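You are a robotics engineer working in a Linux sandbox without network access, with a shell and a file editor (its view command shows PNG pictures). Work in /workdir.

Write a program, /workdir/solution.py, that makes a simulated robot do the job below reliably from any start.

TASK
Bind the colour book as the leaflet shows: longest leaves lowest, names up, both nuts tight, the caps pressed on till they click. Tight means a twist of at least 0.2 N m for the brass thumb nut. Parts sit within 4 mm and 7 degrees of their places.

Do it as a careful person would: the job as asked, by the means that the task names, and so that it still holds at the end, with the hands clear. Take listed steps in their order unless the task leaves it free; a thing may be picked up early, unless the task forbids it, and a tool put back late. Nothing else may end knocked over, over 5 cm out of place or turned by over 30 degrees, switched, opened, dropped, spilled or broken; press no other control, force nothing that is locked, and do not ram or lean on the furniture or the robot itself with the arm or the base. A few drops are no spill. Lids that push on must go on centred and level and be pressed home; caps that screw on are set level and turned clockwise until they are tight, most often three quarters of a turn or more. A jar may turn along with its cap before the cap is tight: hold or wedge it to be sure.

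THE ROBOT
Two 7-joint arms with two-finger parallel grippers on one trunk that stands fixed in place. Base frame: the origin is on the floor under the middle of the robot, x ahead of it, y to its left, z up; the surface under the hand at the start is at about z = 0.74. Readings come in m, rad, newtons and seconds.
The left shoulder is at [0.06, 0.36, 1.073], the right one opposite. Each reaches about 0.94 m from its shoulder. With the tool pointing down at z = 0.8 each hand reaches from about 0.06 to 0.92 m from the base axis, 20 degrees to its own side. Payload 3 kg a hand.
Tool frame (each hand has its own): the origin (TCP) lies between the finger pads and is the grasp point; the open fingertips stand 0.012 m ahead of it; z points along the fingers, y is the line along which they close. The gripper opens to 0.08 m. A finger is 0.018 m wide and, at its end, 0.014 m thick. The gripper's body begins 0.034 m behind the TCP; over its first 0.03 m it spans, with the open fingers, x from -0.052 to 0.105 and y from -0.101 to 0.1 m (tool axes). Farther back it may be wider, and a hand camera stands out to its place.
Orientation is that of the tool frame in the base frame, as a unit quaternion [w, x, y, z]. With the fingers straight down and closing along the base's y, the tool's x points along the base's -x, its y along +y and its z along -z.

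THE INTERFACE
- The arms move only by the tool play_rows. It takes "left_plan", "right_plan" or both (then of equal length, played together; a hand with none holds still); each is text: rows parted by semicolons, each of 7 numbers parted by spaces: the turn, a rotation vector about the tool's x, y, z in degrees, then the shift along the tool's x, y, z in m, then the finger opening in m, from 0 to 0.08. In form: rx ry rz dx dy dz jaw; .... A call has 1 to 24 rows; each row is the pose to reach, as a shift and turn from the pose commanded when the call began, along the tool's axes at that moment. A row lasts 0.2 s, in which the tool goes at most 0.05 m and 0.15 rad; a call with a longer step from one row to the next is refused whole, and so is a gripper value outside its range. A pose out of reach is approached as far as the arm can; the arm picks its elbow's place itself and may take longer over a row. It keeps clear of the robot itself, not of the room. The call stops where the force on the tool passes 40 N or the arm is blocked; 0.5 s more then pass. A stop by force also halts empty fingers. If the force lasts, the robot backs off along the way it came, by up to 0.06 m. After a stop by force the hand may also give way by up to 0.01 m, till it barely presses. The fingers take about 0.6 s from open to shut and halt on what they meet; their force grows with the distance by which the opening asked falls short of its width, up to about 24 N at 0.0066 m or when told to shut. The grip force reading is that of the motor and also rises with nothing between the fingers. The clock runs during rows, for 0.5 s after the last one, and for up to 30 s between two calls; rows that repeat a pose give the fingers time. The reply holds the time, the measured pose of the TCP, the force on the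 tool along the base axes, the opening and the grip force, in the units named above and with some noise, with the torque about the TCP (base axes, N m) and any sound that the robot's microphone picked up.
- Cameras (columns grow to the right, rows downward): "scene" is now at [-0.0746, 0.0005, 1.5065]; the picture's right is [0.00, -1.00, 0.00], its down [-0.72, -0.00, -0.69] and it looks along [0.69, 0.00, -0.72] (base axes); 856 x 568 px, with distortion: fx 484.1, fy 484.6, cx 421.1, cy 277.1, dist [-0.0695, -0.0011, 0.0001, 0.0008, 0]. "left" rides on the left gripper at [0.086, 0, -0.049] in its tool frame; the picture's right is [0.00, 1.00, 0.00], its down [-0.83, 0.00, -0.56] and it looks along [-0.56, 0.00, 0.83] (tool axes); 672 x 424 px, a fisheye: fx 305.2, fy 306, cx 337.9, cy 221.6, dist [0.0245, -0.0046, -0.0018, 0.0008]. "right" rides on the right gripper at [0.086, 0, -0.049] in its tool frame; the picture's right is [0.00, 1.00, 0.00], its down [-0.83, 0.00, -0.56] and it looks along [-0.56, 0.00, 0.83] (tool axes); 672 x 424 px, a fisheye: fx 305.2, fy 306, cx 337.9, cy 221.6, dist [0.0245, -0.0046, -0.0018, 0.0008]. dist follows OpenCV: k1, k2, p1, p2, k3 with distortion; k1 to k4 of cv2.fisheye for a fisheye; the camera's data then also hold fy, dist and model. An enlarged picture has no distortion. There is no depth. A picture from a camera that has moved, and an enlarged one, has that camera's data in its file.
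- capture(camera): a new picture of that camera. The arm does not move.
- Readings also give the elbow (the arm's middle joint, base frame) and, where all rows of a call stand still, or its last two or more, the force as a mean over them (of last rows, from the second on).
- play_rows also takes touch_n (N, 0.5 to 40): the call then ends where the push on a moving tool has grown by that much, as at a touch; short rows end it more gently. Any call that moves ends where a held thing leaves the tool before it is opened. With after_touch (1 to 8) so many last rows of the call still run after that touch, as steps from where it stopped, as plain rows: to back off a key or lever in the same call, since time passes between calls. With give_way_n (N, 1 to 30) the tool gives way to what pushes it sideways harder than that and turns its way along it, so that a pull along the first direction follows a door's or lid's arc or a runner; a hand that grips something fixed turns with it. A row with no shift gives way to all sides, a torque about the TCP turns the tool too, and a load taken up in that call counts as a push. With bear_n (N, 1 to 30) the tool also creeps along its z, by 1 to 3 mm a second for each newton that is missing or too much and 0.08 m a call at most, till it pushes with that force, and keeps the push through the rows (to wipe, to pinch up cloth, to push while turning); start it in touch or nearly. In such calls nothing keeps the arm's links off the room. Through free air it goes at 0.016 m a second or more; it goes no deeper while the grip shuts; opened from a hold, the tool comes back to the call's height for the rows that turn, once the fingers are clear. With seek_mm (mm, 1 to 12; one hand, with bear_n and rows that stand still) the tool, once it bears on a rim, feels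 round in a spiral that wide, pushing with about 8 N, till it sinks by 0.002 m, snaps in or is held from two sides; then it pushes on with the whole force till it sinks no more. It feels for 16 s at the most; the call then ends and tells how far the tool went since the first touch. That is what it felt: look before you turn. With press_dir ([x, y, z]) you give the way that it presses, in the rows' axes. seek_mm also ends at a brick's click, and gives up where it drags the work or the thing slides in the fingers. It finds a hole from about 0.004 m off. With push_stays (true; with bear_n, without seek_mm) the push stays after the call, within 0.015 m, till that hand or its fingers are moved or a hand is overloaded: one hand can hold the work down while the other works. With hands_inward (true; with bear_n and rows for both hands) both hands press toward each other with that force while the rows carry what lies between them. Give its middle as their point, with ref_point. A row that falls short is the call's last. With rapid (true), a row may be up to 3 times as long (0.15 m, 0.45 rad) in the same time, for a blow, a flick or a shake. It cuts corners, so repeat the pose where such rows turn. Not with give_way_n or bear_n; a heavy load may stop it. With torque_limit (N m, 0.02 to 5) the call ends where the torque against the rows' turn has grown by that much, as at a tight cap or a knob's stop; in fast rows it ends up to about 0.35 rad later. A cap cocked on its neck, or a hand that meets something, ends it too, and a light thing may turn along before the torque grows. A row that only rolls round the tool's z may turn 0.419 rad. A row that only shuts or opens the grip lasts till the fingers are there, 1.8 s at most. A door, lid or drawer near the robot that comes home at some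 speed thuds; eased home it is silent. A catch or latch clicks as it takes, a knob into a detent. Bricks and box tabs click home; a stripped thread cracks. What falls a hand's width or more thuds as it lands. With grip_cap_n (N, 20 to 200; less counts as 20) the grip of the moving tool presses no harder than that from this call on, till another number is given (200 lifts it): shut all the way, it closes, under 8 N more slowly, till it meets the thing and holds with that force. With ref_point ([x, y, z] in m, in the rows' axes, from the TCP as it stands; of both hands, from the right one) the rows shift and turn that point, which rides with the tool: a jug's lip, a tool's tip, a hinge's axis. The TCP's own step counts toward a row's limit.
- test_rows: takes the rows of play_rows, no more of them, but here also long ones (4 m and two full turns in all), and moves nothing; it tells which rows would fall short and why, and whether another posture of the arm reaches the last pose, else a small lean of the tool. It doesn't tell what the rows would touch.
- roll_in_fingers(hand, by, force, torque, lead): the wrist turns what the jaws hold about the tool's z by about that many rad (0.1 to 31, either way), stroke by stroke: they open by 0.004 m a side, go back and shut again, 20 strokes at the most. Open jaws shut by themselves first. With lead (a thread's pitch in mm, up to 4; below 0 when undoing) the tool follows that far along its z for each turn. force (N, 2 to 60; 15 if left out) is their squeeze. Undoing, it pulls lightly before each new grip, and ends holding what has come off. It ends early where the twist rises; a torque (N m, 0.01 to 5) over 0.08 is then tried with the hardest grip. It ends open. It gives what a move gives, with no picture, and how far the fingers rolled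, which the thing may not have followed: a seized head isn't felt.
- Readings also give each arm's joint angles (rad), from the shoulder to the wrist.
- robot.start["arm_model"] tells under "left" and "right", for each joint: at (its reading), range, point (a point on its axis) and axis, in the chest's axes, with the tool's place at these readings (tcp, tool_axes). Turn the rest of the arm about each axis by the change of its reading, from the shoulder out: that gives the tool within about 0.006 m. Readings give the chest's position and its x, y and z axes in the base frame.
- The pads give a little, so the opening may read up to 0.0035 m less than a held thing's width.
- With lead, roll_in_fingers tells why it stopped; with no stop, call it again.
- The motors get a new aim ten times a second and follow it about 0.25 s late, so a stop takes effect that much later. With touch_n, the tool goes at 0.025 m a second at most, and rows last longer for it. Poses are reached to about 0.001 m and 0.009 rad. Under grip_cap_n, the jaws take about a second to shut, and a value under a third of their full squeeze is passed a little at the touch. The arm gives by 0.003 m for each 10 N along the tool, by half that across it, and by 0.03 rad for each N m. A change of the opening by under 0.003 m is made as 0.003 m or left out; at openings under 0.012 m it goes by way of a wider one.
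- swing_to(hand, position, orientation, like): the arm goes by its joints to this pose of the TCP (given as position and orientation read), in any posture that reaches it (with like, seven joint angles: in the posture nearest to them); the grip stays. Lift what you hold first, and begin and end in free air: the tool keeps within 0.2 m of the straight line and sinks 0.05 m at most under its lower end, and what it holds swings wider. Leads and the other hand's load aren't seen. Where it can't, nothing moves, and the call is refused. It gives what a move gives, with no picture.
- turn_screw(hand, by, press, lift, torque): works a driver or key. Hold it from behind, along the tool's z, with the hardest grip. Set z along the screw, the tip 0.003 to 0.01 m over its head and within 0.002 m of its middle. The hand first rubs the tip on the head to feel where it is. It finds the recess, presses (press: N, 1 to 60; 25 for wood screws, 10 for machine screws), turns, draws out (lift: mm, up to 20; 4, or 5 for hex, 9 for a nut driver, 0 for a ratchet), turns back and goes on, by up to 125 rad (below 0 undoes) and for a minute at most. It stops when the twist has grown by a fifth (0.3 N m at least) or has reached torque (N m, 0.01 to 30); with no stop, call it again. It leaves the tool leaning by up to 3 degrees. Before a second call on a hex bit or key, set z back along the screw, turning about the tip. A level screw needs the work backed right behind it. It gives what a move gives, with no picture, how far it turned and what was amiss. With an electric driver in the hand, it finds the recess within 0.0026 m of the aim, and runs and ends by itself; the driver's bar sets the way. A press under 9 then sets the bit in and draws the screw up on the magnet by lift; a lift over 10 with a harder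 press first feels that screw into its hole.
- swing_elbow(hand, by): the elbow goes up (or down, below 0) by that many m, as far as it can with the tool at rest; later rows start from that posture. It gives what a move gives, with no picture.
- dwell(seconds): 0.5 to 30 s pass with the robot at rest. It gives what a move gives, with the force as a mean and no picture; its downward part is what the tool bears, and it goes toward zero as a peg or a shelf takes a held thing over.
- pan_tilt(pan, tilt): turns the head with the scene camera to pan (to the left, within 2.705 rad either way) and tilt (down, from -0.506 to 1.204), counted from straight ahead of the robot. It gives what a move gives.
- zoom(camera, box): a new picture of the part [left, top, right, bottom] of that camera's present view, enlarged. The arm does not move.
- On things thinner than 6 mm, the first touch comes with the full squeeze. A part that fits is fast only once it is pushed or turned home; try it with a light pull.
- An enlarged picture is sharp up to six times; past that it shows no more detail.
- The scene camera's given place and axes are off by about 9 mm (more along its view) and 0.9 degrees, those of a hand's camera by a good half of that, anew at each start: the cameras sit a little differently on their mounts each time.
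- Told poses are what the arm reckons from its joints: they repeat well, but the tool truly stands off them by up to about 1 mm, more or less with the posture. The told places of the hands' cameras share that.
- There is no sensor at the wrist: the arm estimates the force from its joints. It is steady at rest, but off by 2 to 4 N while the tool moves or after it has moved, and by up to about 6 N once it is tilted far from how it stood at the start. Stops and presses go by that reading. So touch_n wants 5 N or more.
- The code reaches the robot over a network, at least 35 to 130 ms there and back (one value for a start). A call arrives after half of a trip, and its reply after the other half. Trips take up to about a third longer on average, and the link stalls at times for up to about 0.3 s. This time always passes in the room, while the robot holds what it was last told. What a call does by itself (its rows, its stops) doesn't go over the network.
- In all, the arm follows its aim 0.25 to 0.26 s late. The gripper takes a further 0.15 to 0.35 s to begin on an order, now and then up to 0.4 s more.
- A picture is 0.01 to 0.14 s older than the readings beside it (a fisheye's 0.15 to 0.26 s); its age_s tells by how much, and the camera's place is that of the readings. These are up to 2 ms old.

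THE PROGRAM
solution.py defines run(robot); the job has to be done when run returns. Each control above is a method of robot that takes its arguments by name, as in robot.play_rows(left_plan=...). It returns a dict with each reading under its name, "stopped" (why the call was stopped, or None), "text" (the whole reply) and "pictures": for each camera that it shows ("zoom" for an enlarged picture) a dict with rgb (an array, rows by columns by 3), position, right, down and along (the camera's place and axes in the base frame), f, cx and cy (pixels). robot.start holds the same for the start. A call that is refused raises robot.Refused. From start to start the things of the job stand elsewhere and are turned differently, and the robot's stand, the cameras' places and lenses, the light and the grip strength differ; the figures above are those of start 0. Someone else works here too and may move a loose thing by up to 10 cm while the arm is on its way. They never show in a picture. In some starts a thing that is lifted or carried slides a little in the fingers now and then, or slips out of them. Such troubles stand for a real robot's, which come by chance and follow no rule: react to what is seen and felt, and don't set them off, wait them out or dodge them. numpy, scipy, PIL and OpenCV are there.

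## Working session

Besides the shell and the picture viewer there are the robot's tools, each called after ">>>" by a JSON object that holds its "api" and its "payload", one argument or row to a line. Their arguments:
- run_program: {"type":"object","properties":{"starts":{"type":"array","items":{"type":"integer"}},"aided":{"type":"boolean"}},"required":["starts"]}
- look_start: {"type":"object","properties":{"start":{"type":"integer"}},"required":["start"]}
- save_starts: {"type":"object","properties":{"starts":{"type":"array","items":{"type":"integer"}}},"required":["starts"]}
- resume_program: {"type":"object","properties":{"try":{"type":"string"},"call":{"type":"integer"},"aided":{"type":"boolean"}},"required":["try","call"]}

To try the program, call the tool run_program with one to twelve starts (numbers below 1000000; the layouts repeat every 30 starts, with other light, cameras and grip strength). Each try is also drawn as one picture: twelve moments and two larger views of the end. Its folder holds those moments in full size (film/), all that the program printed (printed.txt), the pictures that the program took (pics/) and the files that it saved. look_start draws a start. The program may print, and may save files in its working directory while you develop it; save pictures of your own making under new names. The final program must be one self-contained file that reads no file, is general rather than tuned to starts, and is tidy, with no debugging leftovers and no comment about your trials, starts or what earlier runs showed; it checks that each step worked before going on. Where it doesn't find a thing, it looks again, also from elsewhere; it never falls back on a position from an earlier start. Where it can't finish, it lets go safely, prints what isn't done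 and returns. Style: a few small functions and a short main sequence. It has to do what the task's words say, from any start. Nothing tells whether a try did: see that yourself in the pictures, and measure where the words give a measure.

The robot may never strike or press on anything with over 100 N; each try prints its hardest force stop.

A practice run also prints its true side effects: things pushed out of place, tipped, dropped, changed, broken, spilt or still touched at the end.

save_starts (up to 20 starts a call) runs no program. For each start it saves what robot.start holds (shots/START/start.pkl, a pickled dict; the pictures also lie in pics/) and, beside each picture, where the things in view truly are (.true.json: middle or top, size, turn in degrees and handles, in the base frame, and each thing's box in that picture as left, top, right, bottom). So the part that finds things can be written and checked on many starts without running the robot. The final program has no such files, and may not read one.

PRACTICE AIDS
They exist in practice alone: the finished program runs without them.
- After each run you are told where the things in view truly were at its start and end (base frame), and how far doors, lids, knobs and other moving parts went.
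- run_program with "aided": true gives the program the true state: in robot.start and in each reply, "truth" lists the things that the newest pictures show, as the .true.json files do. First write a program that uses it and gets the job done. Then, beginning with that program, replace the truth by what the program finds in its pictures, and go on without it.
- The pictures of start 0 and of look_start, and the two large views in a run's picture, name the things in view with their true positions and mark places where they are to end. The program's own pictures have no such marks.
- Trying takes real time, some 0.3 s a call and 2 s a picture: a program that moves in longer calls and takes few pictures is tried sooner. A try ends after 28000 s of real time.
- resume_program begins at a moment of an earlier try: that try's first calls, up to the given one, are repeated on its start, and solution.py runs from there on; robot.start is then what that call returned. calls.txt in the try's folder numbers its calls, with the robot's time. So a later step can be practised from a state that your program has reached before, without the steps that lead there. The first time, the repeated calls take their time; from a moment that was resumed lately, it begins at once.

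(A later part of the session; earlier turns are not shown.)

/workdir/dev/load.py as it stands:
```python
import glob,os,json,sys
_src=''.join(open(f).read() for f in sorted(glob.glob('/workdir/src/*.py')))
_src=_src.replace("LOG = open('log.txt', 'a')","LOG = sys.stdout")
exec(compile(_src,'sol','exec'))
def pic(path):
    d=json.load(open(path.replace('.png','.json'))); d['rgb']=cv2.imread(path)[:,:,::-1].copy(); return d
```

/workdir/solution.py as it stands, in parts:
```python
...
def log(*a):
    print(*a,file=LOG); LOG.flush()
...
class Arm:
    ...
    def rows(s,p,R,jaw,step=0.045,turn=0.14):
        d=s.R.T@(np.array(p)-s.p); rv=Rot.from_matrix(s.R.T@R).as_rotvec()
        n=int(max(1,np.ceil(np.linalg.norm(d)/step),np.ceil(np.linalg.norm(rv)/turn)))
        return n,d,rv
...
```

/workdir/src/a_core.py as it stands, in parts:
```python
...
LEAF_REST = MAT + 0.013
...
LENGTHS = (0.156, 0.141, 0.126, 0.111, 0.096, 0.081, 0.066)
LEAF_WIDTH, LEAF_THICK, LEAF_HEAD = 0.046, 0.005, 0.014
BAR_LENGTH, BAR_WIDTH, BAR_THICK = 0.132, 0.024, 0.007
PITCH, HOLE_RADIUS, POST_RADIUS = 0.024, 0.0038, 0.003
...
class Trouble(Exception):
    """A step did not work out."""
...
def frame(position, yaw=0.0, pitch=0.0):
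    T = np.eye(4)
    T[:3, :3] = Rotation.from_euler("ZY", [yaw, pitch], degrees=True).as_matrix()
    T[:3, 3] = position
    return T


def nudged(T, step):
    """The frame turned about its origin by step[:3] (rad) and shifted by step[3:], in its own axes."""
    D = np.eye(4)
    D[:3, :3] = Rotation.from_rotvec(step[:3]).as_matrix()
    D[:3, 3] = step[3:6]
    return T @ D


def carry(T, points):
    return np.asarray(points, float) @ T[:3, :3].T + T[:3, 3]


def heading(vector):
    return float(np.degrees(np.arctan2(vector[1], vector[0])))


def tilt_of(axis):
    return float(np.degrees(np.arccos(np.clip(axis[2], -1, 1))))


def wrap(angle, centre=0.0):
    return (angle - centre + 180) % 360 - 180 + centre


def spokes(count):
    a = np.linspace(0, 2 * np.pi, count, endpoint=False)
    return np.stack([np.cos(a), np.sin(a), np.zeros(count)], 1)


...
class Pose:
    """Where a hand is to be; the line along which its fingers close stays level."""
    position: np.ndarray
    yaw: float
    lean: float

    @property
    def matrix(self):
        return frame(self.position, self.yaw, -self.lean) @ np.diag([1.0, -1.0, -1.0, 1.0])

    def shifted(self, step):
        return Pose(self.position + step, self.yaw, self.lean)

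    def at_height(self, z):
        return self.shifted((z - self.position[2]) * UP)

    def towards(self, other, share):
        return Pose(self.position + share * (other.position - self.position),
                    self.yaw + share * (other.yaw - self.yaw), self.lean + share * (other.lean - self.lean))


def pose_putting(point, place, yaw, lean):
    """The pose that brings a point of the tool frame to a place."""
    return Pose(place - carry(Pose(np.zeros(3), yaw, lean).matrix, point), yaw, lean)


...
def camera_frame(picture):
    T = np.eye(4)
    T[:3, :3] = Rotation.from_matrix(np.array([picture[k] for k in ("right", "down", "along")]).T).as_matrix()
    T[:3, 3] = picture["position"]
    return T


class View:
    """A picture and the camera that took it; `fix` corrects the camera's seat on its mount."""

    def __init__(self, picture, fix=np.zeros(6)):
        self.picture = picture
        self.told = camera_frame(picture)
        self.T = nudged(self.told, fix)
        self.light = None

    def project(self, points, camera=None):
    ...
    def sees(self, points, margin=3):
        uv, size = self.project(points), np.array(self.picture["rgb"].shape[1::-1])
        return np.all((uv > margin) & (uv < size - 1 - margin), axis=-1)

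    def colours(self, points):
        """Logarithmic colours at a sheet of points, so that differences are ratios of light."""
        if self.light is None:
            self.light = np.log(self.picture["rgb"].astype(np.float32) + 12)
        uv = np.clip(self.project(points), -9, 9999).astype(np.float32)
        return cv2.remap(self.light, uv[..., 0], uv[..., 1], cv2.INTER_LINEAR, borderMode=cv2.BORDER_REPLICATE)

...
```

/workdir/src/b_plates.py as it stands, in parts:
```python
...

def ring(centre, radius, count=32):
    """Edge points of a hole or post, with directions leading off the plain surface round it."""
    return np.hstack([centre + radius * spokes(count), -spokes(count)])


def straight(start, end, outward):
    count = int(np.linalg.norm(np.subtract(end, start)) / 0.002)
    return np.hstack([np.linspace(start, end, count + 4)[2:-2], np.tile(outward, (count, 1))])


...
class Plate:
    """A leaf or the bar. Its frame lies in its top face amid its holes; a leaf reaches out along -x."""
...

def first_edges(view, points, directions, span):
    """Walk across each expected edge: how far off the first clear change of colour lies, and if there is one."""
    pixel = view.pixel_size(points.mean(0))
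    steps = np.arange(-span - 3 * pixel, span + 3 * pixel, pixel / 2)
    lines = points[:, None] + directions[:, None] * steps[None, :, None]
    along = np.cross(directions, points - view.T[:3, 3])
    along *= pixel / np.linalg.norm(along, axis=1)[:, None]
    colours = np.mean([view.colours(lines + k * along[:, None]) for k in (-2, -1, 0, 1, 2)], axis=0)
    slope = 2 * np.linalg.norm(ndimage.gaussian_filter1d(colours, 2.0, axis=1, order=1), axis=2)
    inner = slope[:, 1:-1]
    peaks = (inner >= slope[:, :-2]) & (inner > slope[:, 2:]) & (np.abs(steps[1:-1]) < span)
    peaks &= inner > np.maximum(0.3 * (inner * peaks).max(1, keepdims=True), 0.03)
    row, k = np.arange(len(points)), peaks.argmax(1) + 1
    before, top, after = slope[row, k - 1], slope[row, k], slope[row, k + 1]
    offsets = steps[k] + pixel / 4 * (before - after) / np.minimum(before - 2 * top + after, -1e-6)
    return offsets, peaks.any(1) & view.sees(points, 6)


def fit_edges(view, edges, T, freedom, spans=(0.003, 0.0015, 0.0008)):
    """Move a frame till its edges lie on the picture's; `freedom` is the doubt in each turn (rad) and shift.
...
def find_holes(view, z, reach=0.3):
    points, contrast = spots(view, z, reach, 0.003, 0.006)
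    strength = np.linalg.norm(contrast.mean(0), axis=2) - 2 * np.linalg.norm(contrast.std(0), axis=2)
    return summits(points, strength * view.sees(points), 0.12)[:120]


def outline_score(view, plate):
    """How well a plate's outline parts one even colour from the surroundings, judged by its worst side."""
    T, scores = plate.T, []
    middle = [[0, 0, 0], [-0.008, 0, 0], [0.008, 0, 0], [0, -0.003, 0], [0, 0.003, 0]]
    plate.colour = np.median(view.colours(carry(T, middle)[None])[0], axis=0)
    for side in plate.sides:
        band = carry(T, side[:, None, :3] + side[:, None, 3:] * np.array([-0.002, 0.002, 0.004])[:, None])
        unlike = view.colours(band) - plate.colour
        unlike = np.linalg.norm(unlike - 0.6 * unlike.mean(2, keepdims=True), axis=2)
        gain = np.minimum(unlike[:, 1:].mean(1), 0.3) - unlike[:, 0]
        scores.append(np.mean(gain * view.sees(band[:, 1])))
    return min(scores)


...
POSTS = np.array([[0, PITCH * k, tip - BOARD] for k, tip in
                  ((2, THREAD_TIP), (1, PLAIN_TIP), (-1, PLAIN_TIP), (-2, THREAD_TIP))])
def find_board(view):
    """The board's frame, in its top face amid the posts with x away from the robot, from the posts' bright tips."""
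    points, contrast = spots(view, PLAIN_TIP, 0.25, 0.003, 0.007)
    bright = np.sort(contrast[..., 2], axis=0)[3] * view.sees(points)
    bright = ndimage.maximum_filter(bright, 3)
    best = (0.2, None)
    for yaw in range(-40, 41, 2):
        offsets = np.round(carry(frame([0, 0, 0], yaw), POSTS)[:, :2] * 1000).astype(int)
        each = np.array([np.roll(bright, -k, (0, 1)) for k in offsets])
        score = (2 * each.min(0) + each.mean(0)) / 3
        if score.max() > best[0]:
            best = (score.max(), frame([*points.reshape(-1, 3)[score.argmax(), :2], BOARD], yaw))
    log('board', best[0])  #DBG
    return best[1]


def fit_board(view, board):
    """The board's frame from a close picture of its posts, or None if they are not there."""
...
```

View /tmp/a.png

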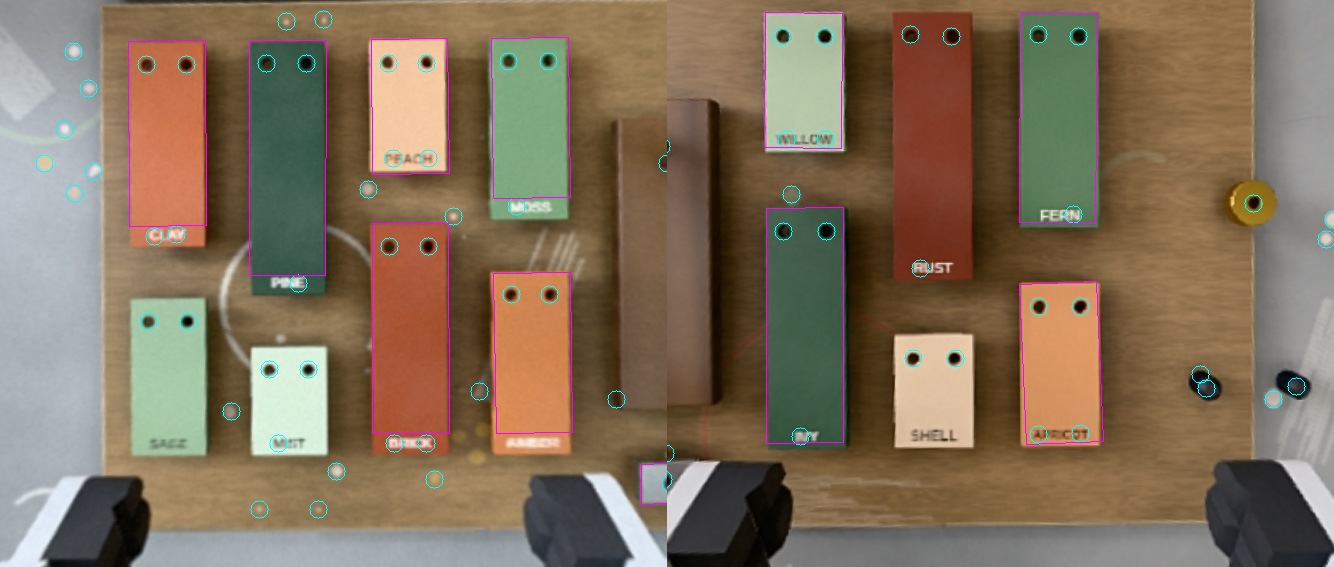

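```bash
cd /workdir; python3 - <<'EOF'
s=open('src/b_plates.py').read()
a=s.index('def outline_score'); b=s.index('POSTS = ')
new='''def hole_pairs(view, z=LEAF_REST):
    """Frames amid two holes that are a pitch apart, with y along the pair."""
    return [frame((a + b) / 2, heading(b - a) + 90) for a, b in itertools.combinations(find_holes(view, z), 2)
            if abs(np.linalg.norm(a - b) - PITCH) < 0.003]


def fit_plate(view, plate, freedom, spans=(0.003, 0.0015, 0.0008)):
    """The plate where the picture shows it, or None if one of its sides or holes in view is not there."""
    pieces = [piece[view.sees(carry(plate.T, piece[:, :3]), 8)] for piece in plate.edges]
    pieces = [piece for piece in pieces if len(piece) > 5]
    if len(pieces) < 5:
        return None
    T, good = fit_edges(view, np.vstack(pieces), plate.T, freedom, spans)
    shares = [part.mean() for part in np.split(good, np.cumsum([len(piece) for piece in pieces])[:-1])]
    plate.shares = np.round(shares, 2)  #DBG
    if min(shares) < 0.3 or np.mean(shares) < 0.6:
        return None
    middle = carry(T, 0.004 * spokes(8))
    return Plate(plate.length, T, np.median(view.colours(middle[None])[0], axis=0))


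def leaf_length(view, leaf):
    """Which length a leaf has, by how far its margins keep their colour; None if the end is not in sight."""
    reach = np.arange(0.03, LENGTHS[0] + 0.012, 0.001)
    across = np.array([-0.020, 0.020, -0.027, 0.027])
    strips = carry(leaf.T, np.stack(np.broadcast_arrays(LEAF_HEAD - reach[:, None], across, 0.0), -1))
    unlike = view.colours(strips) - leaf.colour
    unlike = np.linalg.norm(unlike - 0.5 * unlike.mean(2, keepdims=True), axis=2)
    inside, outside = unlike[:, :2].mean(1), unlike[:, 2:].mean(1)
    end = np.argmax(np.cumsum(np.clip(0.55 - inside / outside, -0.3, 0.3)))
    length = min(LENGTHS, key=lambda length: abs(length - reach[end]))
    leaf.reach = reach[end]  #DBG
    past = carry(leaf.T, [[LEAF_HEAD - length - 0.004, y, 0] for y in (-0.01, 0, 0.01)])
    hidden = not view.sees(past).all() or view.behind_fingers(strips[end]).any()
    return None if hidden or abs(length - reach[end]) > 0.005 else length


def find_plates(view, z=LEAF_REST, freedom=LYING):
    """The leaves and the bar that lie in plain sight at about height z."""
    found = []
    for pair, turn in itertools.product(hole_pairs(view, z), (0, 180)):
        T = pair @ frame([0, 0, 0], turn)
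        leaf = fit_plate(view, Plate(LENGTHS[-1], T), freedom)
        if leaf:
            leaf.length = leaf_length(view, leaf)
            plate = leaf if leaf.length else None
        else:
            plate = fit_plate(view, Plate(BAR_LENGTH, T @ frame([0, 1.5 * PITCH, 0])), freedom)
        if plate and all(np.linalg.norm(plate.T[:3, 3] - other.T[:3, 3]) > 0.006 for other in found):
            found.append(plate)
    return found


'''
s=s[:a]+new+s[b:]
a=s.index('    @property\n    def sides'); b=s.index('def first_edges')
s=s[:a]+'''    @property
    def edges(self):
        """Its sides and holes; a leaf's far end, where the name is printed, is left out."""
        c = self.corners
        sides = [straight(c[k], c[(k + 1) % 4], spokes(4)[k]) for k in range(4) if self.is_bar or k != 2]
        return sides + [ring(hole, HOLE_RADIUS) for hole in self.holes]


'''+s[b:]
s=s.replace('''def ring(centre''','''LYING = (0.004, 0.004, 0.05, 0.002, 0.002, 0.002)
LOOSE = (0.1, 0.1, 0.1, 0.004, 0.004, 0.004)


def ring(centre''',1)
s=s.replace("bright = ndimage.maximum_filter(bright, 3)","bright = ndimage.maximum_filter(bright, 5)")
open('src/b_plates.py','w').write(s)
s=open('src/a_core.py').read()
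s=s.replace('''    def __init__(self, picture, fix=np.zeros(6)):
        self.picture = picture
''','''    def __init__(self, picture, fix=np.zeros(6), tool=None, opening=0.0):
        self.picture, self.tool, self.opening = picture, tool, opening
''')
s=s.replace('''    def colours(self''','''    def behind_fingers(self, points):
        """Whether the lines of sight to these points pass through the fingers or the hand."""
        if self.tool is None:
            return np.zeros(np.shape(points)[:-1], bool)
        eye, points = (carry(np.linalg.inv(self.tool), p) for p in (self.T[:3, 3], points))
        hidden = False
        for x in (-0.010, 0.0, 0.010):
            share = (x - eye[0]) / (points[..., 0] - eye[0] - 1e-9)
            hit = eye + share[..., None] * (points - eye)
            side = np.abs(hit[..., 1]) - self.opening / 2
            finger = (side > -0.0015) & (side < 0.016 + np.maximum(-hit[..., 2], 0)) & (hit[..., 2] < 0.0135)
            hidden = hidden | ((share > 0) & (share < 1.1) & (finger | (hit[..., 2] < -0.03)))
        return hidden

    def colours(self''')
s=s.replace('''        return np.all((uv > margin) & (uv < size - 1 - margin), axis=-1)''','''        return np.all((uv > margin) & (uv < size - 1 - margin), axis=-1) & ~self.behind_fingers(points)''')
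open('src/a_core.py','w').write(s)
s=open('src/b_plates.py').read()
s=s.replace('''    past = carry(leaf.T, [[LEAF_HEAD - length - 0.004, y, 0] for y in (-0.01, 0, 0.01)])
    hidden = not view.sees(past).all() or view.behind_fingers(strips[end]).any()
    return None if hidden or abs(length - reach[end]) > 0.005 else length
''','''    return length if view.sees(strips[:end + 6, :2]).all() and abs(length - reach[end]) < 0.005 else None
''')
open('src/b_plates.py','w').write(s)
EOF
cat > dev/t5.py <<'EOF'
exec(open('dev/load.py').read())
for f,fx in [('runs/004_start0/pics/008_left.png','left'),('runs/004_start0/pics/021_right.png','right'),('runs/004_start0/pics/010_left.png','left'),('runs/004_start0/pics/000_left.png','left'),('runs/004_start0/pics/000_right.png','right')]:
    x=np.load('runs/006_start0/fix_%s.npy'%fx); x[:3]*=-1
    t=time.time(); v=View(pic(f),x); P=find_plates(v); b=find_board(v)
    print(f,round(time.time()-t,1),None if b is None else (b[:3,3],heading(b[:,0])))
    print('   ',' '.join('%d(%.4f,%.4f,%.4f,%.1f|%.3f)'%(p.length*1e3+.5,*p.T[:3,3],heading(p.T[:,0]),getattr(p,'reach',0)) for p in P))
EOF
python3 dev/t5.py
```

```text
board 0.22292084
runs/004_start0/pics/008_left.png 2.6 (array([0.6647, 0.2807, 0.759 ]), -29.999999999999996)
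    96(0.6868,0.3701,0.7618,0.9|0.095) 66(0.6588,0.2962,0.7645,0.8|0.065) 81(0.8442,0.2265,0.7636,1.0|0.080) 141(0.7334,0.2246,0.7611,1.1|0.140) 126(0.8435,0.3733,0.7596,1.0|0.125) 132(0.5926,0.0182,0.7623,-179.4|0.000) 111(0.7051,0.1538,0.7679,0.9|0.107) 156(0.8444,0.2996,0.7593,0.5|0.155) 111(0.8439,0.1555,0.7668,0.8|0.107) 132(0.4507,0.4473,0.7616,61.3|0.000) 81(0.7878,0.2256,0.7639,-179.0|0.084)
board 0.22225243
runs/004_start0/pics/021_right.png 1.3 (array([ 0.6172, -0.1333,  0.759 ]), -6.000000000000001)
    66(0.6606,-0.1821,0.7629,0.2|0.066) 96(0.6900,-0.2552,0.7634,-0.0|0.095) 81(0.8471,-0.1075,0.7626,0.4|0.081) 141(0.7340,-0.1072,0.7613,0.4|0.140) 126(0.8474,-0.2553,0.7618,-0.0|0.125) 156(0.8479,-0.1810,0.7605,-0.1|0.156)
board 0.60245365
runs/004_start0/pics/010_left.png 2.7 (array([0.7812, 0.0215, 0.759 ]), 0.0)
    96(0.7013,0.1485,0.7613,0.7|0.098) 111(0.8436,0.1507,0.7606,0.9|0.110) 156(0.8409,0.2963,0.7618,0.7|0.153) 126(0.7301,0.2237,0.7596,0.5|0.127) 132(0.5891,0.0178,0.7623,-179.4|0.000) 81(0.8422,0.2236,0.7613,0.8|0.080) 66(0.6562,0.2946,0.7618,0.8|0.067) 126(0.7349,-0.1092,0.7616,1.3|0.123) 81(0.7858,0.2225,0.7618,-179.4|0.084)
board 0.22008514
runs/004_start0/pics/000_left.png 1.4 (array([0.6879, 0.2728, 0.759 ]), 36.0)
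    132(0.5908,0.0177,0.7619,-179.5|0.000) 66(0.6523,0.2943,0.7657,0.9|0.065) 96(0.6825,0.3690,0.7619,1.2|0.095) 111(0.7009,0.1498,0.7635,1.0|0.109) 141(0.7304,0.2234,0.7618,0.9|0.139)
board 0.2
runs/004_start0/pics/000_right.png 0.8 None
    66(0.6576,-0.1835,0.7654,0.2|0.065) 141(0.7340,-0.1073,0.7621,0.3|0.140) 96(0.6886,-0.2560,0.7624,0.1|0.095)
```

```bash
cd /workdir; cat > src/c_arm.py <<'EOF'


# ---------------------------------------------------------------- the arms

class Slipped(Trouble):
    """What the hand held has left it."""


def pad_corner(lean):
    """The finger pads' lowest corner in the tool frame."""
    return np.array([-0.009 * np.sign(lean), 0, 0.012])


def leg(start, end, speed=1.0):
    """Poses for the rows from one pose to another, starting and ending softly."""
    turn = np.hypot(end.yaw - start.yaw, end.lean - start.lean)
    count = int(max(np.linalg.norm(end.position - start.position) / 0.044, turn / 7.8) / speed) + 1
    shares = np.cumsum([0.5] + [1.0] * (count - 1) + [0.4, 0.1])
    return [start.towards(end, share) for share in shares / shares[-1]]


class Arm:
    def __init__(self, robot, side):
        self.robot, self.side = robot, side
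        self.outward = 1 if side == "left" else -1
        self.shoulder = np.array([0.06, 0.36 * self.outward, 1.073])
        self.pose, self.jaw, self.held = Pose(None, 180.0 * self.outward, 0.0), 0.08, 0.0
        self.read(robot.start)
        self.mount = np.linalg.inv(self.T) @ camera_frame(robot.start["pictures"][side])
        self.lens = robot.start["pictures"][side]
        self.fix = np.zeros(6)
        self.board = None
        self.partner = None

    def read(self, reply):
        w, *xyz = reply[self.side + "_orientation"]
        self.T = np.eye(4)
        self.T[:3, :3] = Rotation.from_quat([*xyz, w]).as_matrix()
        self.T[:3, 3] = reply[self.side + "_position"]
        self.pose = self.pose_of(self.T)
        self.width = reply[self.side + "_width"]
        self.force = np.array(reply[self.side + "_force"])
        self.moment = np.array(reply[self.side + "_moment"])
        self.stopped = reply["stopped"]
        self.reply = reply  #DBG

    def pose_of(self, T):
        yaw = wrap(heading(T[:3, 1]) + 90, self.pose.yaw)
        return Pose(T[:3, 3].copy(), yaw, float(np.degrees(np.arctan2(T[2, 0], -T[2, 2]))))

    def plan(self, rows):
        """The text for rows given as (pose, opening)."""
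        steps = [(np.linalg.inv(self.T) @ pose.matrix, jaw) for pose, jaw in rows]
        return {self.side + "_plan": "; ".join(
            " ".join(f"{v:.5f}" for v in (*Rotation.from_matrix(D[:3, :3]).as_rotvec(degrees=True), *D[:3, 3], jaw))
            for D, jaw in steps)}

    def play(self, rows, **options):
        self.jaw = rows[-1][1]
        self.read(self.robot.play_rows(**self.plan(rows), **options))
        r = self.reply; log('   ', self.side[0], len(rows), 'err', ((self.pose.position - rows[-1][0].position) * 1e3).round(1), round(self.pose.yaw - rows[-1][0].yaw, 1), round(self.pose.lean - rows[-1][0].lean, 1), 'at', self.pose.position, round(self.pose.yaw), round(self.pose.lean), 'f', self.force, 'w', self.width, 'j', np.round(r[self.side + '_joint angles'], 1), r['clock'], options or '', self.stopped or '', {k: v for k, v in r.items() if k[:4] not in ('left', 'righ', 'ches', 'head', 'text', 'cloc', 'stop', 'pict', 'trut')} or '')  #DBG
        if self.held and self.width < self.held - 0.005:
            self.held = 0.0
            raise Slipped("a part slipped out of the fingers")

    def go(self, target, jaw=None, speed=1.0, **options):
        """Move in a straight line; tells whether the hand got there without being stopped."""
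        jaw = self.jaw if jaw is None else jaw
        for pieces in range(len(leg(self.pose, target, speed)) // 21 + 1, 0, -1):
            poses = leg(self.pose, self.pose.towards(target, 1 / pieces), speed)
            self.play([(pose, jaw) for pose in poses + poses[-1:]][:24], **options)
            if self.stopped:
                return False
        return True

    def off(self, target):
        """How far the fingers' surroundings are from where a pose would have them."""
        turn = np.radians(np.hypot(self.pose.yaw - target.yaw, self.pose.lean - target.lean))
        return np.linalg.norm(self.pose.position - target.position) + 0.04 * turn

    def reach(self, target, jaw=None, within=0.004):
        """Move through free air, and correct till the hand is there."""
        for _ in range(3):
            self.go(target, jaw)
            if self.off(target) < within:
                return
        if self.off(target) > 0.006:
            raise Trouble(f"the {self.side} hand does not get to {target.position.round(3)}")

    def travel(self, target, jaw=None, within=0.004, height=0.87):
        """Rise, cross over and come down."""
        height = max(height, target.position[2])
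        if self.pose.position[2] < height - 0.02:
            self.reach(self.pose.at_height(height))
        if target.position[2] < height - 0.02:
            self.reach(target.at_height(height), jaw)
        self.reach(target, jaw, within)

    def fingers(self, jaw):
        self.held = 0.0
        self.play([(self.pose, jaw)] * 2)

    def grip(self, size):
        """Shut the fingers; tells whether they hold a thing of that size."""
        self.fingers(0.0)
        if abs(self.width - (size - 0.001)) < 0.0035:
            self.held = self.width
        return bool(self.held)

    def park(self):
        rest = Pose(np.array([0.55, 0.44 * self.outward, 0.98]), 40.0 * self.outward, 10.0)
        if self.off(rest) > 0.02:
            self.travel(rest, height=0.9)

    def take_turn(self):
        self.partner.park()

    def look(self, points=None):
        """A new picture, enlarged round the points if some are given."""
        if points is None:
            picture = self.robot.capture(camera=self.side)["pictures"][self.side]
        else:
            uv = View(self.lens).project(points, nudged(self.T @ self.mount, self.fix))
            size = np.array(self.lens["rgb"].shape[1::-1])
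            half = np.clip(np.ptp(uv, axis=0).max() / 2 + 8, 50, 160)
            middle = np.clip((uv.min(0) + uv.max(0)) / 2, half, size - 1 - half)
            box = [int(v) for v in (*(middle - half), *(middle + half))]
            picture = self.robot.zoom(camera=self.side, box=box)["pictures"]["zoom"]
        self.robot.shots = getattr(self.robot, 'shots', 0) + 1; log('  shot', self.robot.shots); pickle.dump(dict(picture={k: v for k, v in picture.items() if k != 'rgb'}, jpg=cv2.imencode('.png', picture['rgb'])[1], fix=self.fix, tool=self.T, opening=self.width), open('shot%03d.pkl' % self.robot.shots, 'wb'))  #DBG
        return View(picture, self.fix, self.T, self.width)

    def bearing(self, place):
        return heading(np.asarray(place) - self.shoulder)

    def looking_at(self, place, distance, yaw=0.0, lean=28.0):
        """The pose with a place in the middle of the camera's picture."""
        return pose_putting(carry(nudged(self.mount, self.fix), [0, 0, distance]), np.asarray(place), yaw, lean)

    def stretch(self, pose):
        """How far the wrist is from the shoulder at best; the arm's straight length is 0.719 m."""
        axis = pose.matrix[:3, 2]
        line = pose.position - 0.207 * axis - self.shoulder
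        along = line @ axis
        return np.hypot(along, np.linalg.norm(line - along * axis) - 0.088)
EOF
cat > src/d_survey.py <<'EOF'


# ---------------------------------------------------------------- getting to know the place

def hole_pixels(view, hole):
    """Where the middle of a hole lies in a picture, or None."""
    sight = hole - view.T[:3, 3]
    if tilt_of(-sight / np.linalg.norm(sight)) > 48 or not view.sees(hole + 0.008 * spokes(6)).all():
        return None
    T, good = fit_edges(view, ring(np.zeros(3), HOLE_RADIUS), frame(hole), [1e-6] * 3 + [0.003] * 3, (0.002, 0.001))
    middle = view.project(T[:3, 3])
    return middle if good.mean() > 0.75 else None


def camera_fix(views, pairs):
    """The camera's true seat on its mount, from pairs of holes seen in several views; also the pixels' misfit."""
    ends = np.array([[0, -PITCH / 2, 0], [0, PITCH / 2, 0]])
    holes = np.vstack([carry(T, ends) for T in pairs])
    sightings = []
    for view in views:
        spotted = np.vstack([np.zeros((0, 3))] + [carry(T, ends) for T in hole_pairs(view)])
        for k, hole in enumerate(holes if len(spotted) else []):
            gaps = np.linalg.norm(spotted - hole, axis=1)
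            pixels = hole_pixels(view, spotted[gaps.argmin()]) if gaps.min() < 0.011 else None
            if pixels is not None:
                sightings.append((view, k, pixels))
    if len(sightings) < 30:
        return None, np.inf
    groups = [(view, [k for v, k, _ in sightings if v is view], np.array([p for v, _, p in sightings if v is view]))
              for view in views]

    def misses(x):
        places = holes + np.c_[x[7:].reshape(-1, 2), np.full(len(holes), x[6])]
        return np.concatenate([(view.project(places[ks], nudged(view.told, x[:6])) - pixels).ravel()
                               for view, ks, pixels in groups if ks])

    x = least_squares(lambda x: np.r_[misses(x), x[6] / 0.0003, x[7:] / 0.05], np.zeros(7 + 2 * len(holes)),
                      loss="soft_l1", f_scale=0.7, x_scale=0.001).x
    log('calib', len(sightings), np.degrees(x[:3]), x[3:7] * 1e3, np.median(np.abs(misses(x))))  #DBG
    return x[:6], np.median(np.abs(misses(x)))


def leaf_heads(view):
    """Hole pairs that have a leaf's head round them."""
    return [T for T in hole_pairs(view) if any(
        fit_plate(view, Plate(LENGTHS[-1], T @ frame([0, 0, 0], turn)), LOOSE) for turn in (0, 180))]


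def calibrate(arm):
    """Look at the leaves' holes from several sides to learn how the hand's camera really sits."""
    for x, y in ((0.74, 0.22), (0.70, 0.12), (0.78, 0.32), (0.62, 0.25)):
        arm.travel(arm.looking_at([x, y * arm.outward, LEAF_REST], 0.25))
        pairs = leaf_heads(arm.look())
        pairs = sorted(pairs, key=lambda T: abs(T[1, 3] - y * arm.outward))[:8]
        if len(pairs) < 3:
            continue
        middle = np.mean([T[:3, 3] for T in pairs], axis=0) * [1, 1, 0] + [-0.02, 0, LEAF_REST]
        middle[0] = min(middle[0], 0.76)
        views = []
        for dx, dy, yaw, lean in ((0, 0.06, 0, 25), (0.04, -0.06, 0, 28), (-0.06, 0, 0, 20), (0, 0, 0, 2),
                                  (0, 0, 60, 10), (-0.02, 0, 120, 10), (-0.02, 0, 80, 32)):
            arm.travel(arm.looking_at(middle + [dx, dy * arm.outward, 0], 0.185, yaw * arm.outward, lean))
            views.append(arm.look())
        fix, misfit = camera_fix(views, pairs)
        if misfit < 1.0:
            arm.fix = fix
            return
    raise Trouble(f"the {arm.side} camera finds no leaves to calibrate on")


def locate_board(arm, guess=None):
    """Find the posts with this arm's own camera."""
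    places = [(0.78, 0.0), (0.78, 0.1), (0.78, -0.1), (0.70, 0.0)]
    for x, y in places:
        if guess is None:
            arm.travel(arm.looking_at([x, y, PLAIN_TIP], 0.2, 0, 30))
            guess = find_board(arm.look())
        if guess is not None:
            tips = carry(guess, POSTS)
            arm.travel(arm.looking_at(tips.mean(0), 0.105, heading(guess[:, 0]), 28))
            arm.board = fit_board(arm.look(tips * 1.15 - tips.mean(0) * 0.15), guess)
            if arm.board is not None:
                return
        guess = None
    raise Trouble("the board's posts are not to be seen")


def survey(arm, places):
    """The plates on the table as seen from over these places; where views differ, the closest one counts."""
    found = []
    for x, y in places:
        arm.travel(arm.looking_at([x, y, LEAF_REST], 0.235, 0, 28))
        view = arm.look()
        for plate in find_plates(view):
            middle = carry(plate.T, plate.corners).mean(0)
            found.append((np.linalg.norm(middle - view.T[:3, 3]), plate))
    plates = []
    for distance, plate in sorted(found, key=lambda item: item[0]):
        if distance < 0.33 and all(np.linalg.norm(plate.T[:3, 3] - other.T[:3, 3]) > 0.012 for other in plates):
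            plates.append(plate)
    log('survey', arm.side, *['\n   %d %s %.1f %s' % (p.length * 1e3 + .5, p.T[:3, 3], heading(p.T[:, 0]), p.colour.round(2)) for p in plates])  #DBG
    return plates
EOF
cat > dev/m1.py <<'EOF'


def run(robot):
    left, right = Arm(robot, 'left'), Arm(robot, 'right')
    left.partner, right.partner = right, left
    left.park()
    for arm in (left, right):
        arm.take_turn()
        calibrate(arm)
        locate_board(arm, arm.partner.board)
        x, y = arm.board[:2, 3]
        survey(arm, [(x - 0.08, y + arm.outward * d) for d in (0.15, 0.29)])
        for yaw, lean in ((0, 25), (60, 25), (90, 0), (130, -20)):
            tips = carry(arm.board, POSTS)
            p = pose_putting([0.03, 0, 0.04], tips.mean(0) + [0, arm.outward * 0.03, 0], yaw * arm.outward, lean)
            log('stretch', arm.stretch(p))
            if arm.stretch(p) < 0.71:
                arm.travel(p)
                fit_board(arm.look(tips), arm.board)
EOF
cat > tools/build.sh <<'EOF'
#!/bin/bash
# build.sh [extra main]  -> dev build ; build.sh final -> stripped
cd /workdir
if [ "$1" = final ]; then cat src/*.py | grep -v '#DBG' > solution.py; else cat src/*.py $1 > solution.py; fi
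python3 -m py_compile solution.py
EOF
chmod +x tools/build.sh
python3 - <<'EOF'
s=open('/workdir/src/b_plates.py').read()
s=s.replace("    if min(shares) < 0.3 or np.mean(shares) < 0.6:","    if min(shares) < 0.4 or np.mean(shares) < 0.7:")
s=s.replace("best = (0.2, None)","best = (0.28, None)")
open('/workdir/src/b_plates.py','w').write(s)
EOF
tools/build.sh dev/m1.py
```

```text
(no output)
```

>>> {"api": "run_program", "payload": {
  "starts": [2,3,18]
}}

```text
start 2: the program crashed; ended at 13 s after 4 calls; force stops 0; side effects: none; picture: runs/009_start2/film.png
truly, at the start (base frame, m): clay shade leaf middle [0.846, 0.422, 0.759], turned -90.0 degrees; sage shade leaf middle [0.703, 0.422, 0.759], turned -90.0 degrees; pine shade leaf middle [0.831, 0.348, 0.759], turned -90.0 degrees; mist shade leaf middle [0.688, 0.348, 0.759], turned -90.0 degrees; peach shade leaf middle [0.869, 0.274, 0.759], turned -90.0 degrees; brick shade leaf middle [0.726, 0.274, 0.759], turned -90.0 degrees; moss shade leaf middle [0.854, 0.2, 0.759], turned -90.0 degrees; amber shade leaf middle [0.711, 0.2, 0.759], turned -90.0 degrees; willow shade leaf middle [0.868, -0.06, 0.759], turned -90.0 degrees; ivy shade leaf middle [0.725, -0.06, 0.759], turned -90.0 degrees; rust shade leaf middle [0.831, -0.134, 0.759], turned -90.0 degrees; shell shade leaf middle [0.688, -0.134, 0.759], turned -90.0 degrees; fern shade leaf middle [0.846, -0.208, 0.759], turned -90.0 degrees; apricot shade leaf middle [0.703, -0.208, 0.759], turned -90.0 degrees; clamp bar middle [0.638, 0.07, 0.76], turned -90.0 degrees; brass thumb nut middle [0.86, -0.339, 0.751], turned 54.0 degrees
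truly, at the end (base frame, m): clay shade leaf middle [0.846, 0.422, 0.759], turned -90.0 degrees; sage shade leaf middle [0.703, 0.422, 0.759], turned -90.0 degrees; pine shade leaf middle [0.831, 0.348, 0.759], turned -90.0 degrees; mist shade leaf middle [0.688, 0.348, 0.759], turned -90.0 degrees; peach shade leaf middle [0.869, 0.274, 0.759], turned -90.0 degrees; brick shade leaf middle [0.726, 0.274, 0.759], turned -90.0 degrees; moss shade leaf middle [0.854, 0.2, 0.759], turned -90.0 degrees; amber shade leaf middle [0.711, 0.2, 0.759], turned -90.0 degrees; willow shade leaf middle [0.868, -0.06, 0.759], turned -90.0 degrees; ivy shade leaf middle [0.725, -0.06, 0.759], turned -90.0 degrees; rust shade leaf middle [0.831, -0.134, 0.759], turned -90.0 degrees; shell shade leaf middle [0.688, -0.134, 0.759], turned -90.0 degrees; fern shade leaf middle [0.846, -0.208, 0.759], turned -90.0 degrees; apricot shade leaf middle [0.703, -0.208, 0.759], turned -90.0 degrees; clamp bar middle [0.638, 0.07, 0.76], turned -90.0 degrees; brass thumb nut middle [0.86, -0.339, 0.751], turned 54.0 degrees
Traceback (most recent call last):
  File "solution.py", line 613, in run
    calibrate(arm)
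    ~~~~~~~~~^^^^^
  File "solution.py", line 555, in calibrate
    pairs = leaf_heads(arm.look())
                       ~~~~~~~~^^
  File "solution.py", line 487, in look
    self.robot.shots = getattr(self.robot, 'shots', 0) + 1; log('  shot', self.robot.shots); pickle.dump(dict(picture={k: v for k, v in picture.items() if k != 'rgb'}, jpg=cv2.imencode('.png', picture['rgb'])[1], fix=self.fix, tool=self.T, opening=self.width), open('shot%03d.pkl' % self.robot.shots, 'wb'))  #DBG
                       ~~~~~~~~~~~~~~~~~~~~~~~~~~~~~~~~^~~
TypeError: unsupported operand type(s) for +: 'function' and 'int'

start 3: the program crashed; ended at 12 s after 4 calls; force stops 0; side effects: none; picture: runs/009_start3/film.png
truly, at the start (base frame, m): clay shade leaf middle [0.796, 0.272, 0.759], turned -90.0 degrees; sage shade leaf middle [0.653, 0.272, 0.759], turned -90.0 degrees; pine shade leaf middle [0.781, 0.198, 0.759], turned -90.0 degrees; mist shade leaf middle [0.638, 0.198, 0.759], turned -90.0 degrees; peach shade leaf middle [0.819, 0.124, 0.759], turned -90.0 degrees; brick shade leaf middle [0.676, 0.124, 0.759], turned -90.0 degrees; moss shade leaf middle [0.804, 0.05, 0.759], turned -90.0 degrees; amber shade leaf middle [0.661, 0.05, 0.759], turned -90.0 degrees; willow shade leaf middle [0.818, -0.21, 0.759], turned -90.0 degrees; ivy shade leaf middle [0.675, -0.21, 0.759], turned -90.0 degrees; rust shade leaf middle [0.781, -0.284, 0.759], turned -90.0 degrees; shell shade leaf middle [0.638, -0.284, 0.759], turned -90.0 degrees; fern shade leaf middle [0.796, -0.358, 0.759], turned -90.0 degrees; apricot shade leaf middle [0.653, -0.358, 0.759], turned -90.0 degrees; clamp bar middle [0.588, -0.08, 0.76], turned -90.0 degrees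; brass thumb nut middle [0.686, -0.528, 0.747], turned 53.0 degrees
truly, at the end (base frame, m): clay shade leaf middle [0.796, 0.272, 0.759], turned -90.0 degrees; sage shade leaf middle [0.653, 0.272, 0.759], turned -90.0 degrees; pine shade leaf middle [0.781, 0.198, 0.759], turned -90.0 degrees; mist shade leaf middle [0.638, 0.198, 0.759], turned -90.0 degrees; peach shade leaf middle [0.819, 0.124, 0.759], turned -90.0 degrees; brick shade leaf middle [0.676, 0.124, 0.759], turned -90.0 degrees; moss shade leaf middle [0.804, 0.05, 0.759], turned -90.0 degrees; amber shade leaf middle [0.661, 0.05, 0.759], turned -90.0 degrees; willow shade leaf middle [0.818, -0.21, 0.759], turned -90.0 degrees; ivy shade leaf middle [0.675, -0.21, 0.759], turned -90.0 degrees; rust shade leaf middle [0.781, -0.284, 0.759], turned -90.0 degrees; shell shade leaf middle [0.638, -0.284, 0.759], turned -90.0 degrees; fern shade leaf middle [0.796, -0.358, 0.759], turned -90.0 degrees; apricot shade leaf middle [0.653, -0.358, 0.759], turned -90.0 degrees; clamp bar middle [0.588, -0.08, 0.76], turned -90.0 degrees; brass thumb nut middle [0.686, -0.528, 0.747], turned 53.0 degrees
Traceback (most recent call last):
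  File "solution.py", line 613, in run
    calibrate(arm)
    ~~~~~~~~~^^^^^
  File "solution.py", line 555, in calibrate
    pairs = leaf_heads(arm.look())
                       ~~~~~~~~^^
  File "solution.py", line 487, in look
    self.robot.shots = getattr(self.robot, 'shots', 0) + 1; log('  shot', self.robot.shots); pickle.dump(dict(picture={k: v for k, v in picture.items() if k != 'rgb'}, jpg=cv2.imencode('.png', picture['rgb'])[1], fix=self.fix, tool=self.T, opening=self.width), open('shot%03d.pkl' % self.robot.shots, 'wb'))  #DBG
                       ~~~~~~~~~~~~~~~~~~~~~~~~~~~~~~~~^~~
TypeError: unsupported operand type(s) for +: 'function' and 'int'

start 18: the program crashed; ended at 12 s after 4 calls; force stops 0; side effects: none; picture: runs/009_start18/film.png
truly, at the start (base frame, m): clay shade leaf middle [0.796, 0.472, 0.759], turned -90.0 degrees; sage shade leaf middle [0.653, 0.472, 0.759], turned -90.0 degrees; pine shade leaf middle [0.781, 0.398, 0.759], turned -90.0 degrees; mist shade leaf middle [0.638, 0.398, 0.759], turned -90.0 degrees; peach shade leaf middle [0.819, 0.324, 0.759], turned -90.0 degrees; brick shade leaf middle [0.676, 0.324, 0.759], turned -90.0 degrees; moss shade leaf middle [0.804, 0.25, 0.759], turned -90.0 degrees; amber shade leaf middle [0.661, 0.25, 0.759], turned -90.0 degrees; willow shade leaf middle [0.818, -0.01, 0.759], turned -90.0 degrees; ivy shade leaf middle [0.675, -0.01, 0.759], turned -90.0 degrees; rust shade leaf middle [0.781, -0.084, 0.759], turned -90.0 degrees; shell shade leaf middle [0.638, -0.084, 0.759], turned -90.0 degrees; fern shade leaf middle [0.796, -0.158, 0.759], turned -90.0 degrees; apricot shade leaf middle [0.653, -0.158, 0.759], turned -90.0 degrees;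 clamp bar middle [0.588, 0.12, 0.76], turned -90.0 degrees; brass thumb nut middle [0.541, -0.267, 0.75], turned -107.0 degrees
truly, at the end (base frame, m): clay shade leaf middle [0.796, 0.472, 0.759], turned -90.0 degrees; sage shade leaf middle [0.653, 0.472, 0.759], turned -90.0 degrees; pine shade leaf middle [0.781, 0.398, 0.759], turned -90.0 degrees; mist shade leaf middle [0.638, 0.398, 0.759], turned -90.0 degrees; peach shade leaf middle [0.819, 0.324, 0.759], turned -90.0 degrees; brick shade leaf middle [0.676, 0.324, 0.759], turned -90.0 degrees; moss shade leaf middle [0.804, 0.25, 0.759], turned -90.0 degrees; amber shade leaf middle [0.661, 0.25, 0.759], turned -90.0 degrees; willow shade leaf middle [0.818, -0.01, 0.759], turned -90.0 degrees; ivy shade leaf middle [0.675, -0.01, 0.759], turned -90.0 degrees; rust shade leaf middle [0.781, -0.084, 0.759], turned -90.0 degrees; shell shade leaf middle [0.638, -0.084, 0.759], turned -90.0 degrees; fern shade leaf middle [0.796, -0.158, 0.759], turned -90.0 degrees; apricot shade leaf middle [0.653, -0.158, 0.759], turned -90.0 degrees; clamp bar middle [0.588, 0.12, 0.76], turned -90.0 degrees; brass thumb nut middle [0.541, -0.267, 0.75], turned -107.0 degrees
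Traceback (most recent call last):
  File "solution.py", line 613, in run
    calibrate(arm)
    ~~~~~~~~~^^^^^
  File "solution.py", line 555, in calibrate
    pairs = leaf_heads(arm.look())
                       ~~~~~~~~^^
  File "solution.py", line 487, in look
    self.robot.shots = getattr(self.robot, 'shots', 0) + 1; log('  shot', self.robot.shots); pickle.dump(dict(picture={k: v for k, v in picture.items() if k != 'rgb'}, jpg=cv2.imencode('.png', picture['rgb'])[1], fix=self.fix, tool=self.T, opening=self.width), open('shot%03d.pkl' % self.robot.shots, 'wb'))  #DBG
                       ~~~~~~~~~~~~~~~~~~~~~~~~~~~~~~~~^~~
TypeError: unsupported operand type(s) for +: 'function' and 'int'
```

```bash
cd /workdir; for d in $(ls -d runs/* | tail -3); do echo $d; grep -v '^    [lr] \|shot' $d/log.txt | cut -c1-150; done
```

```text
runs/009_start18
runs/009_start2
runs/009_start3
```

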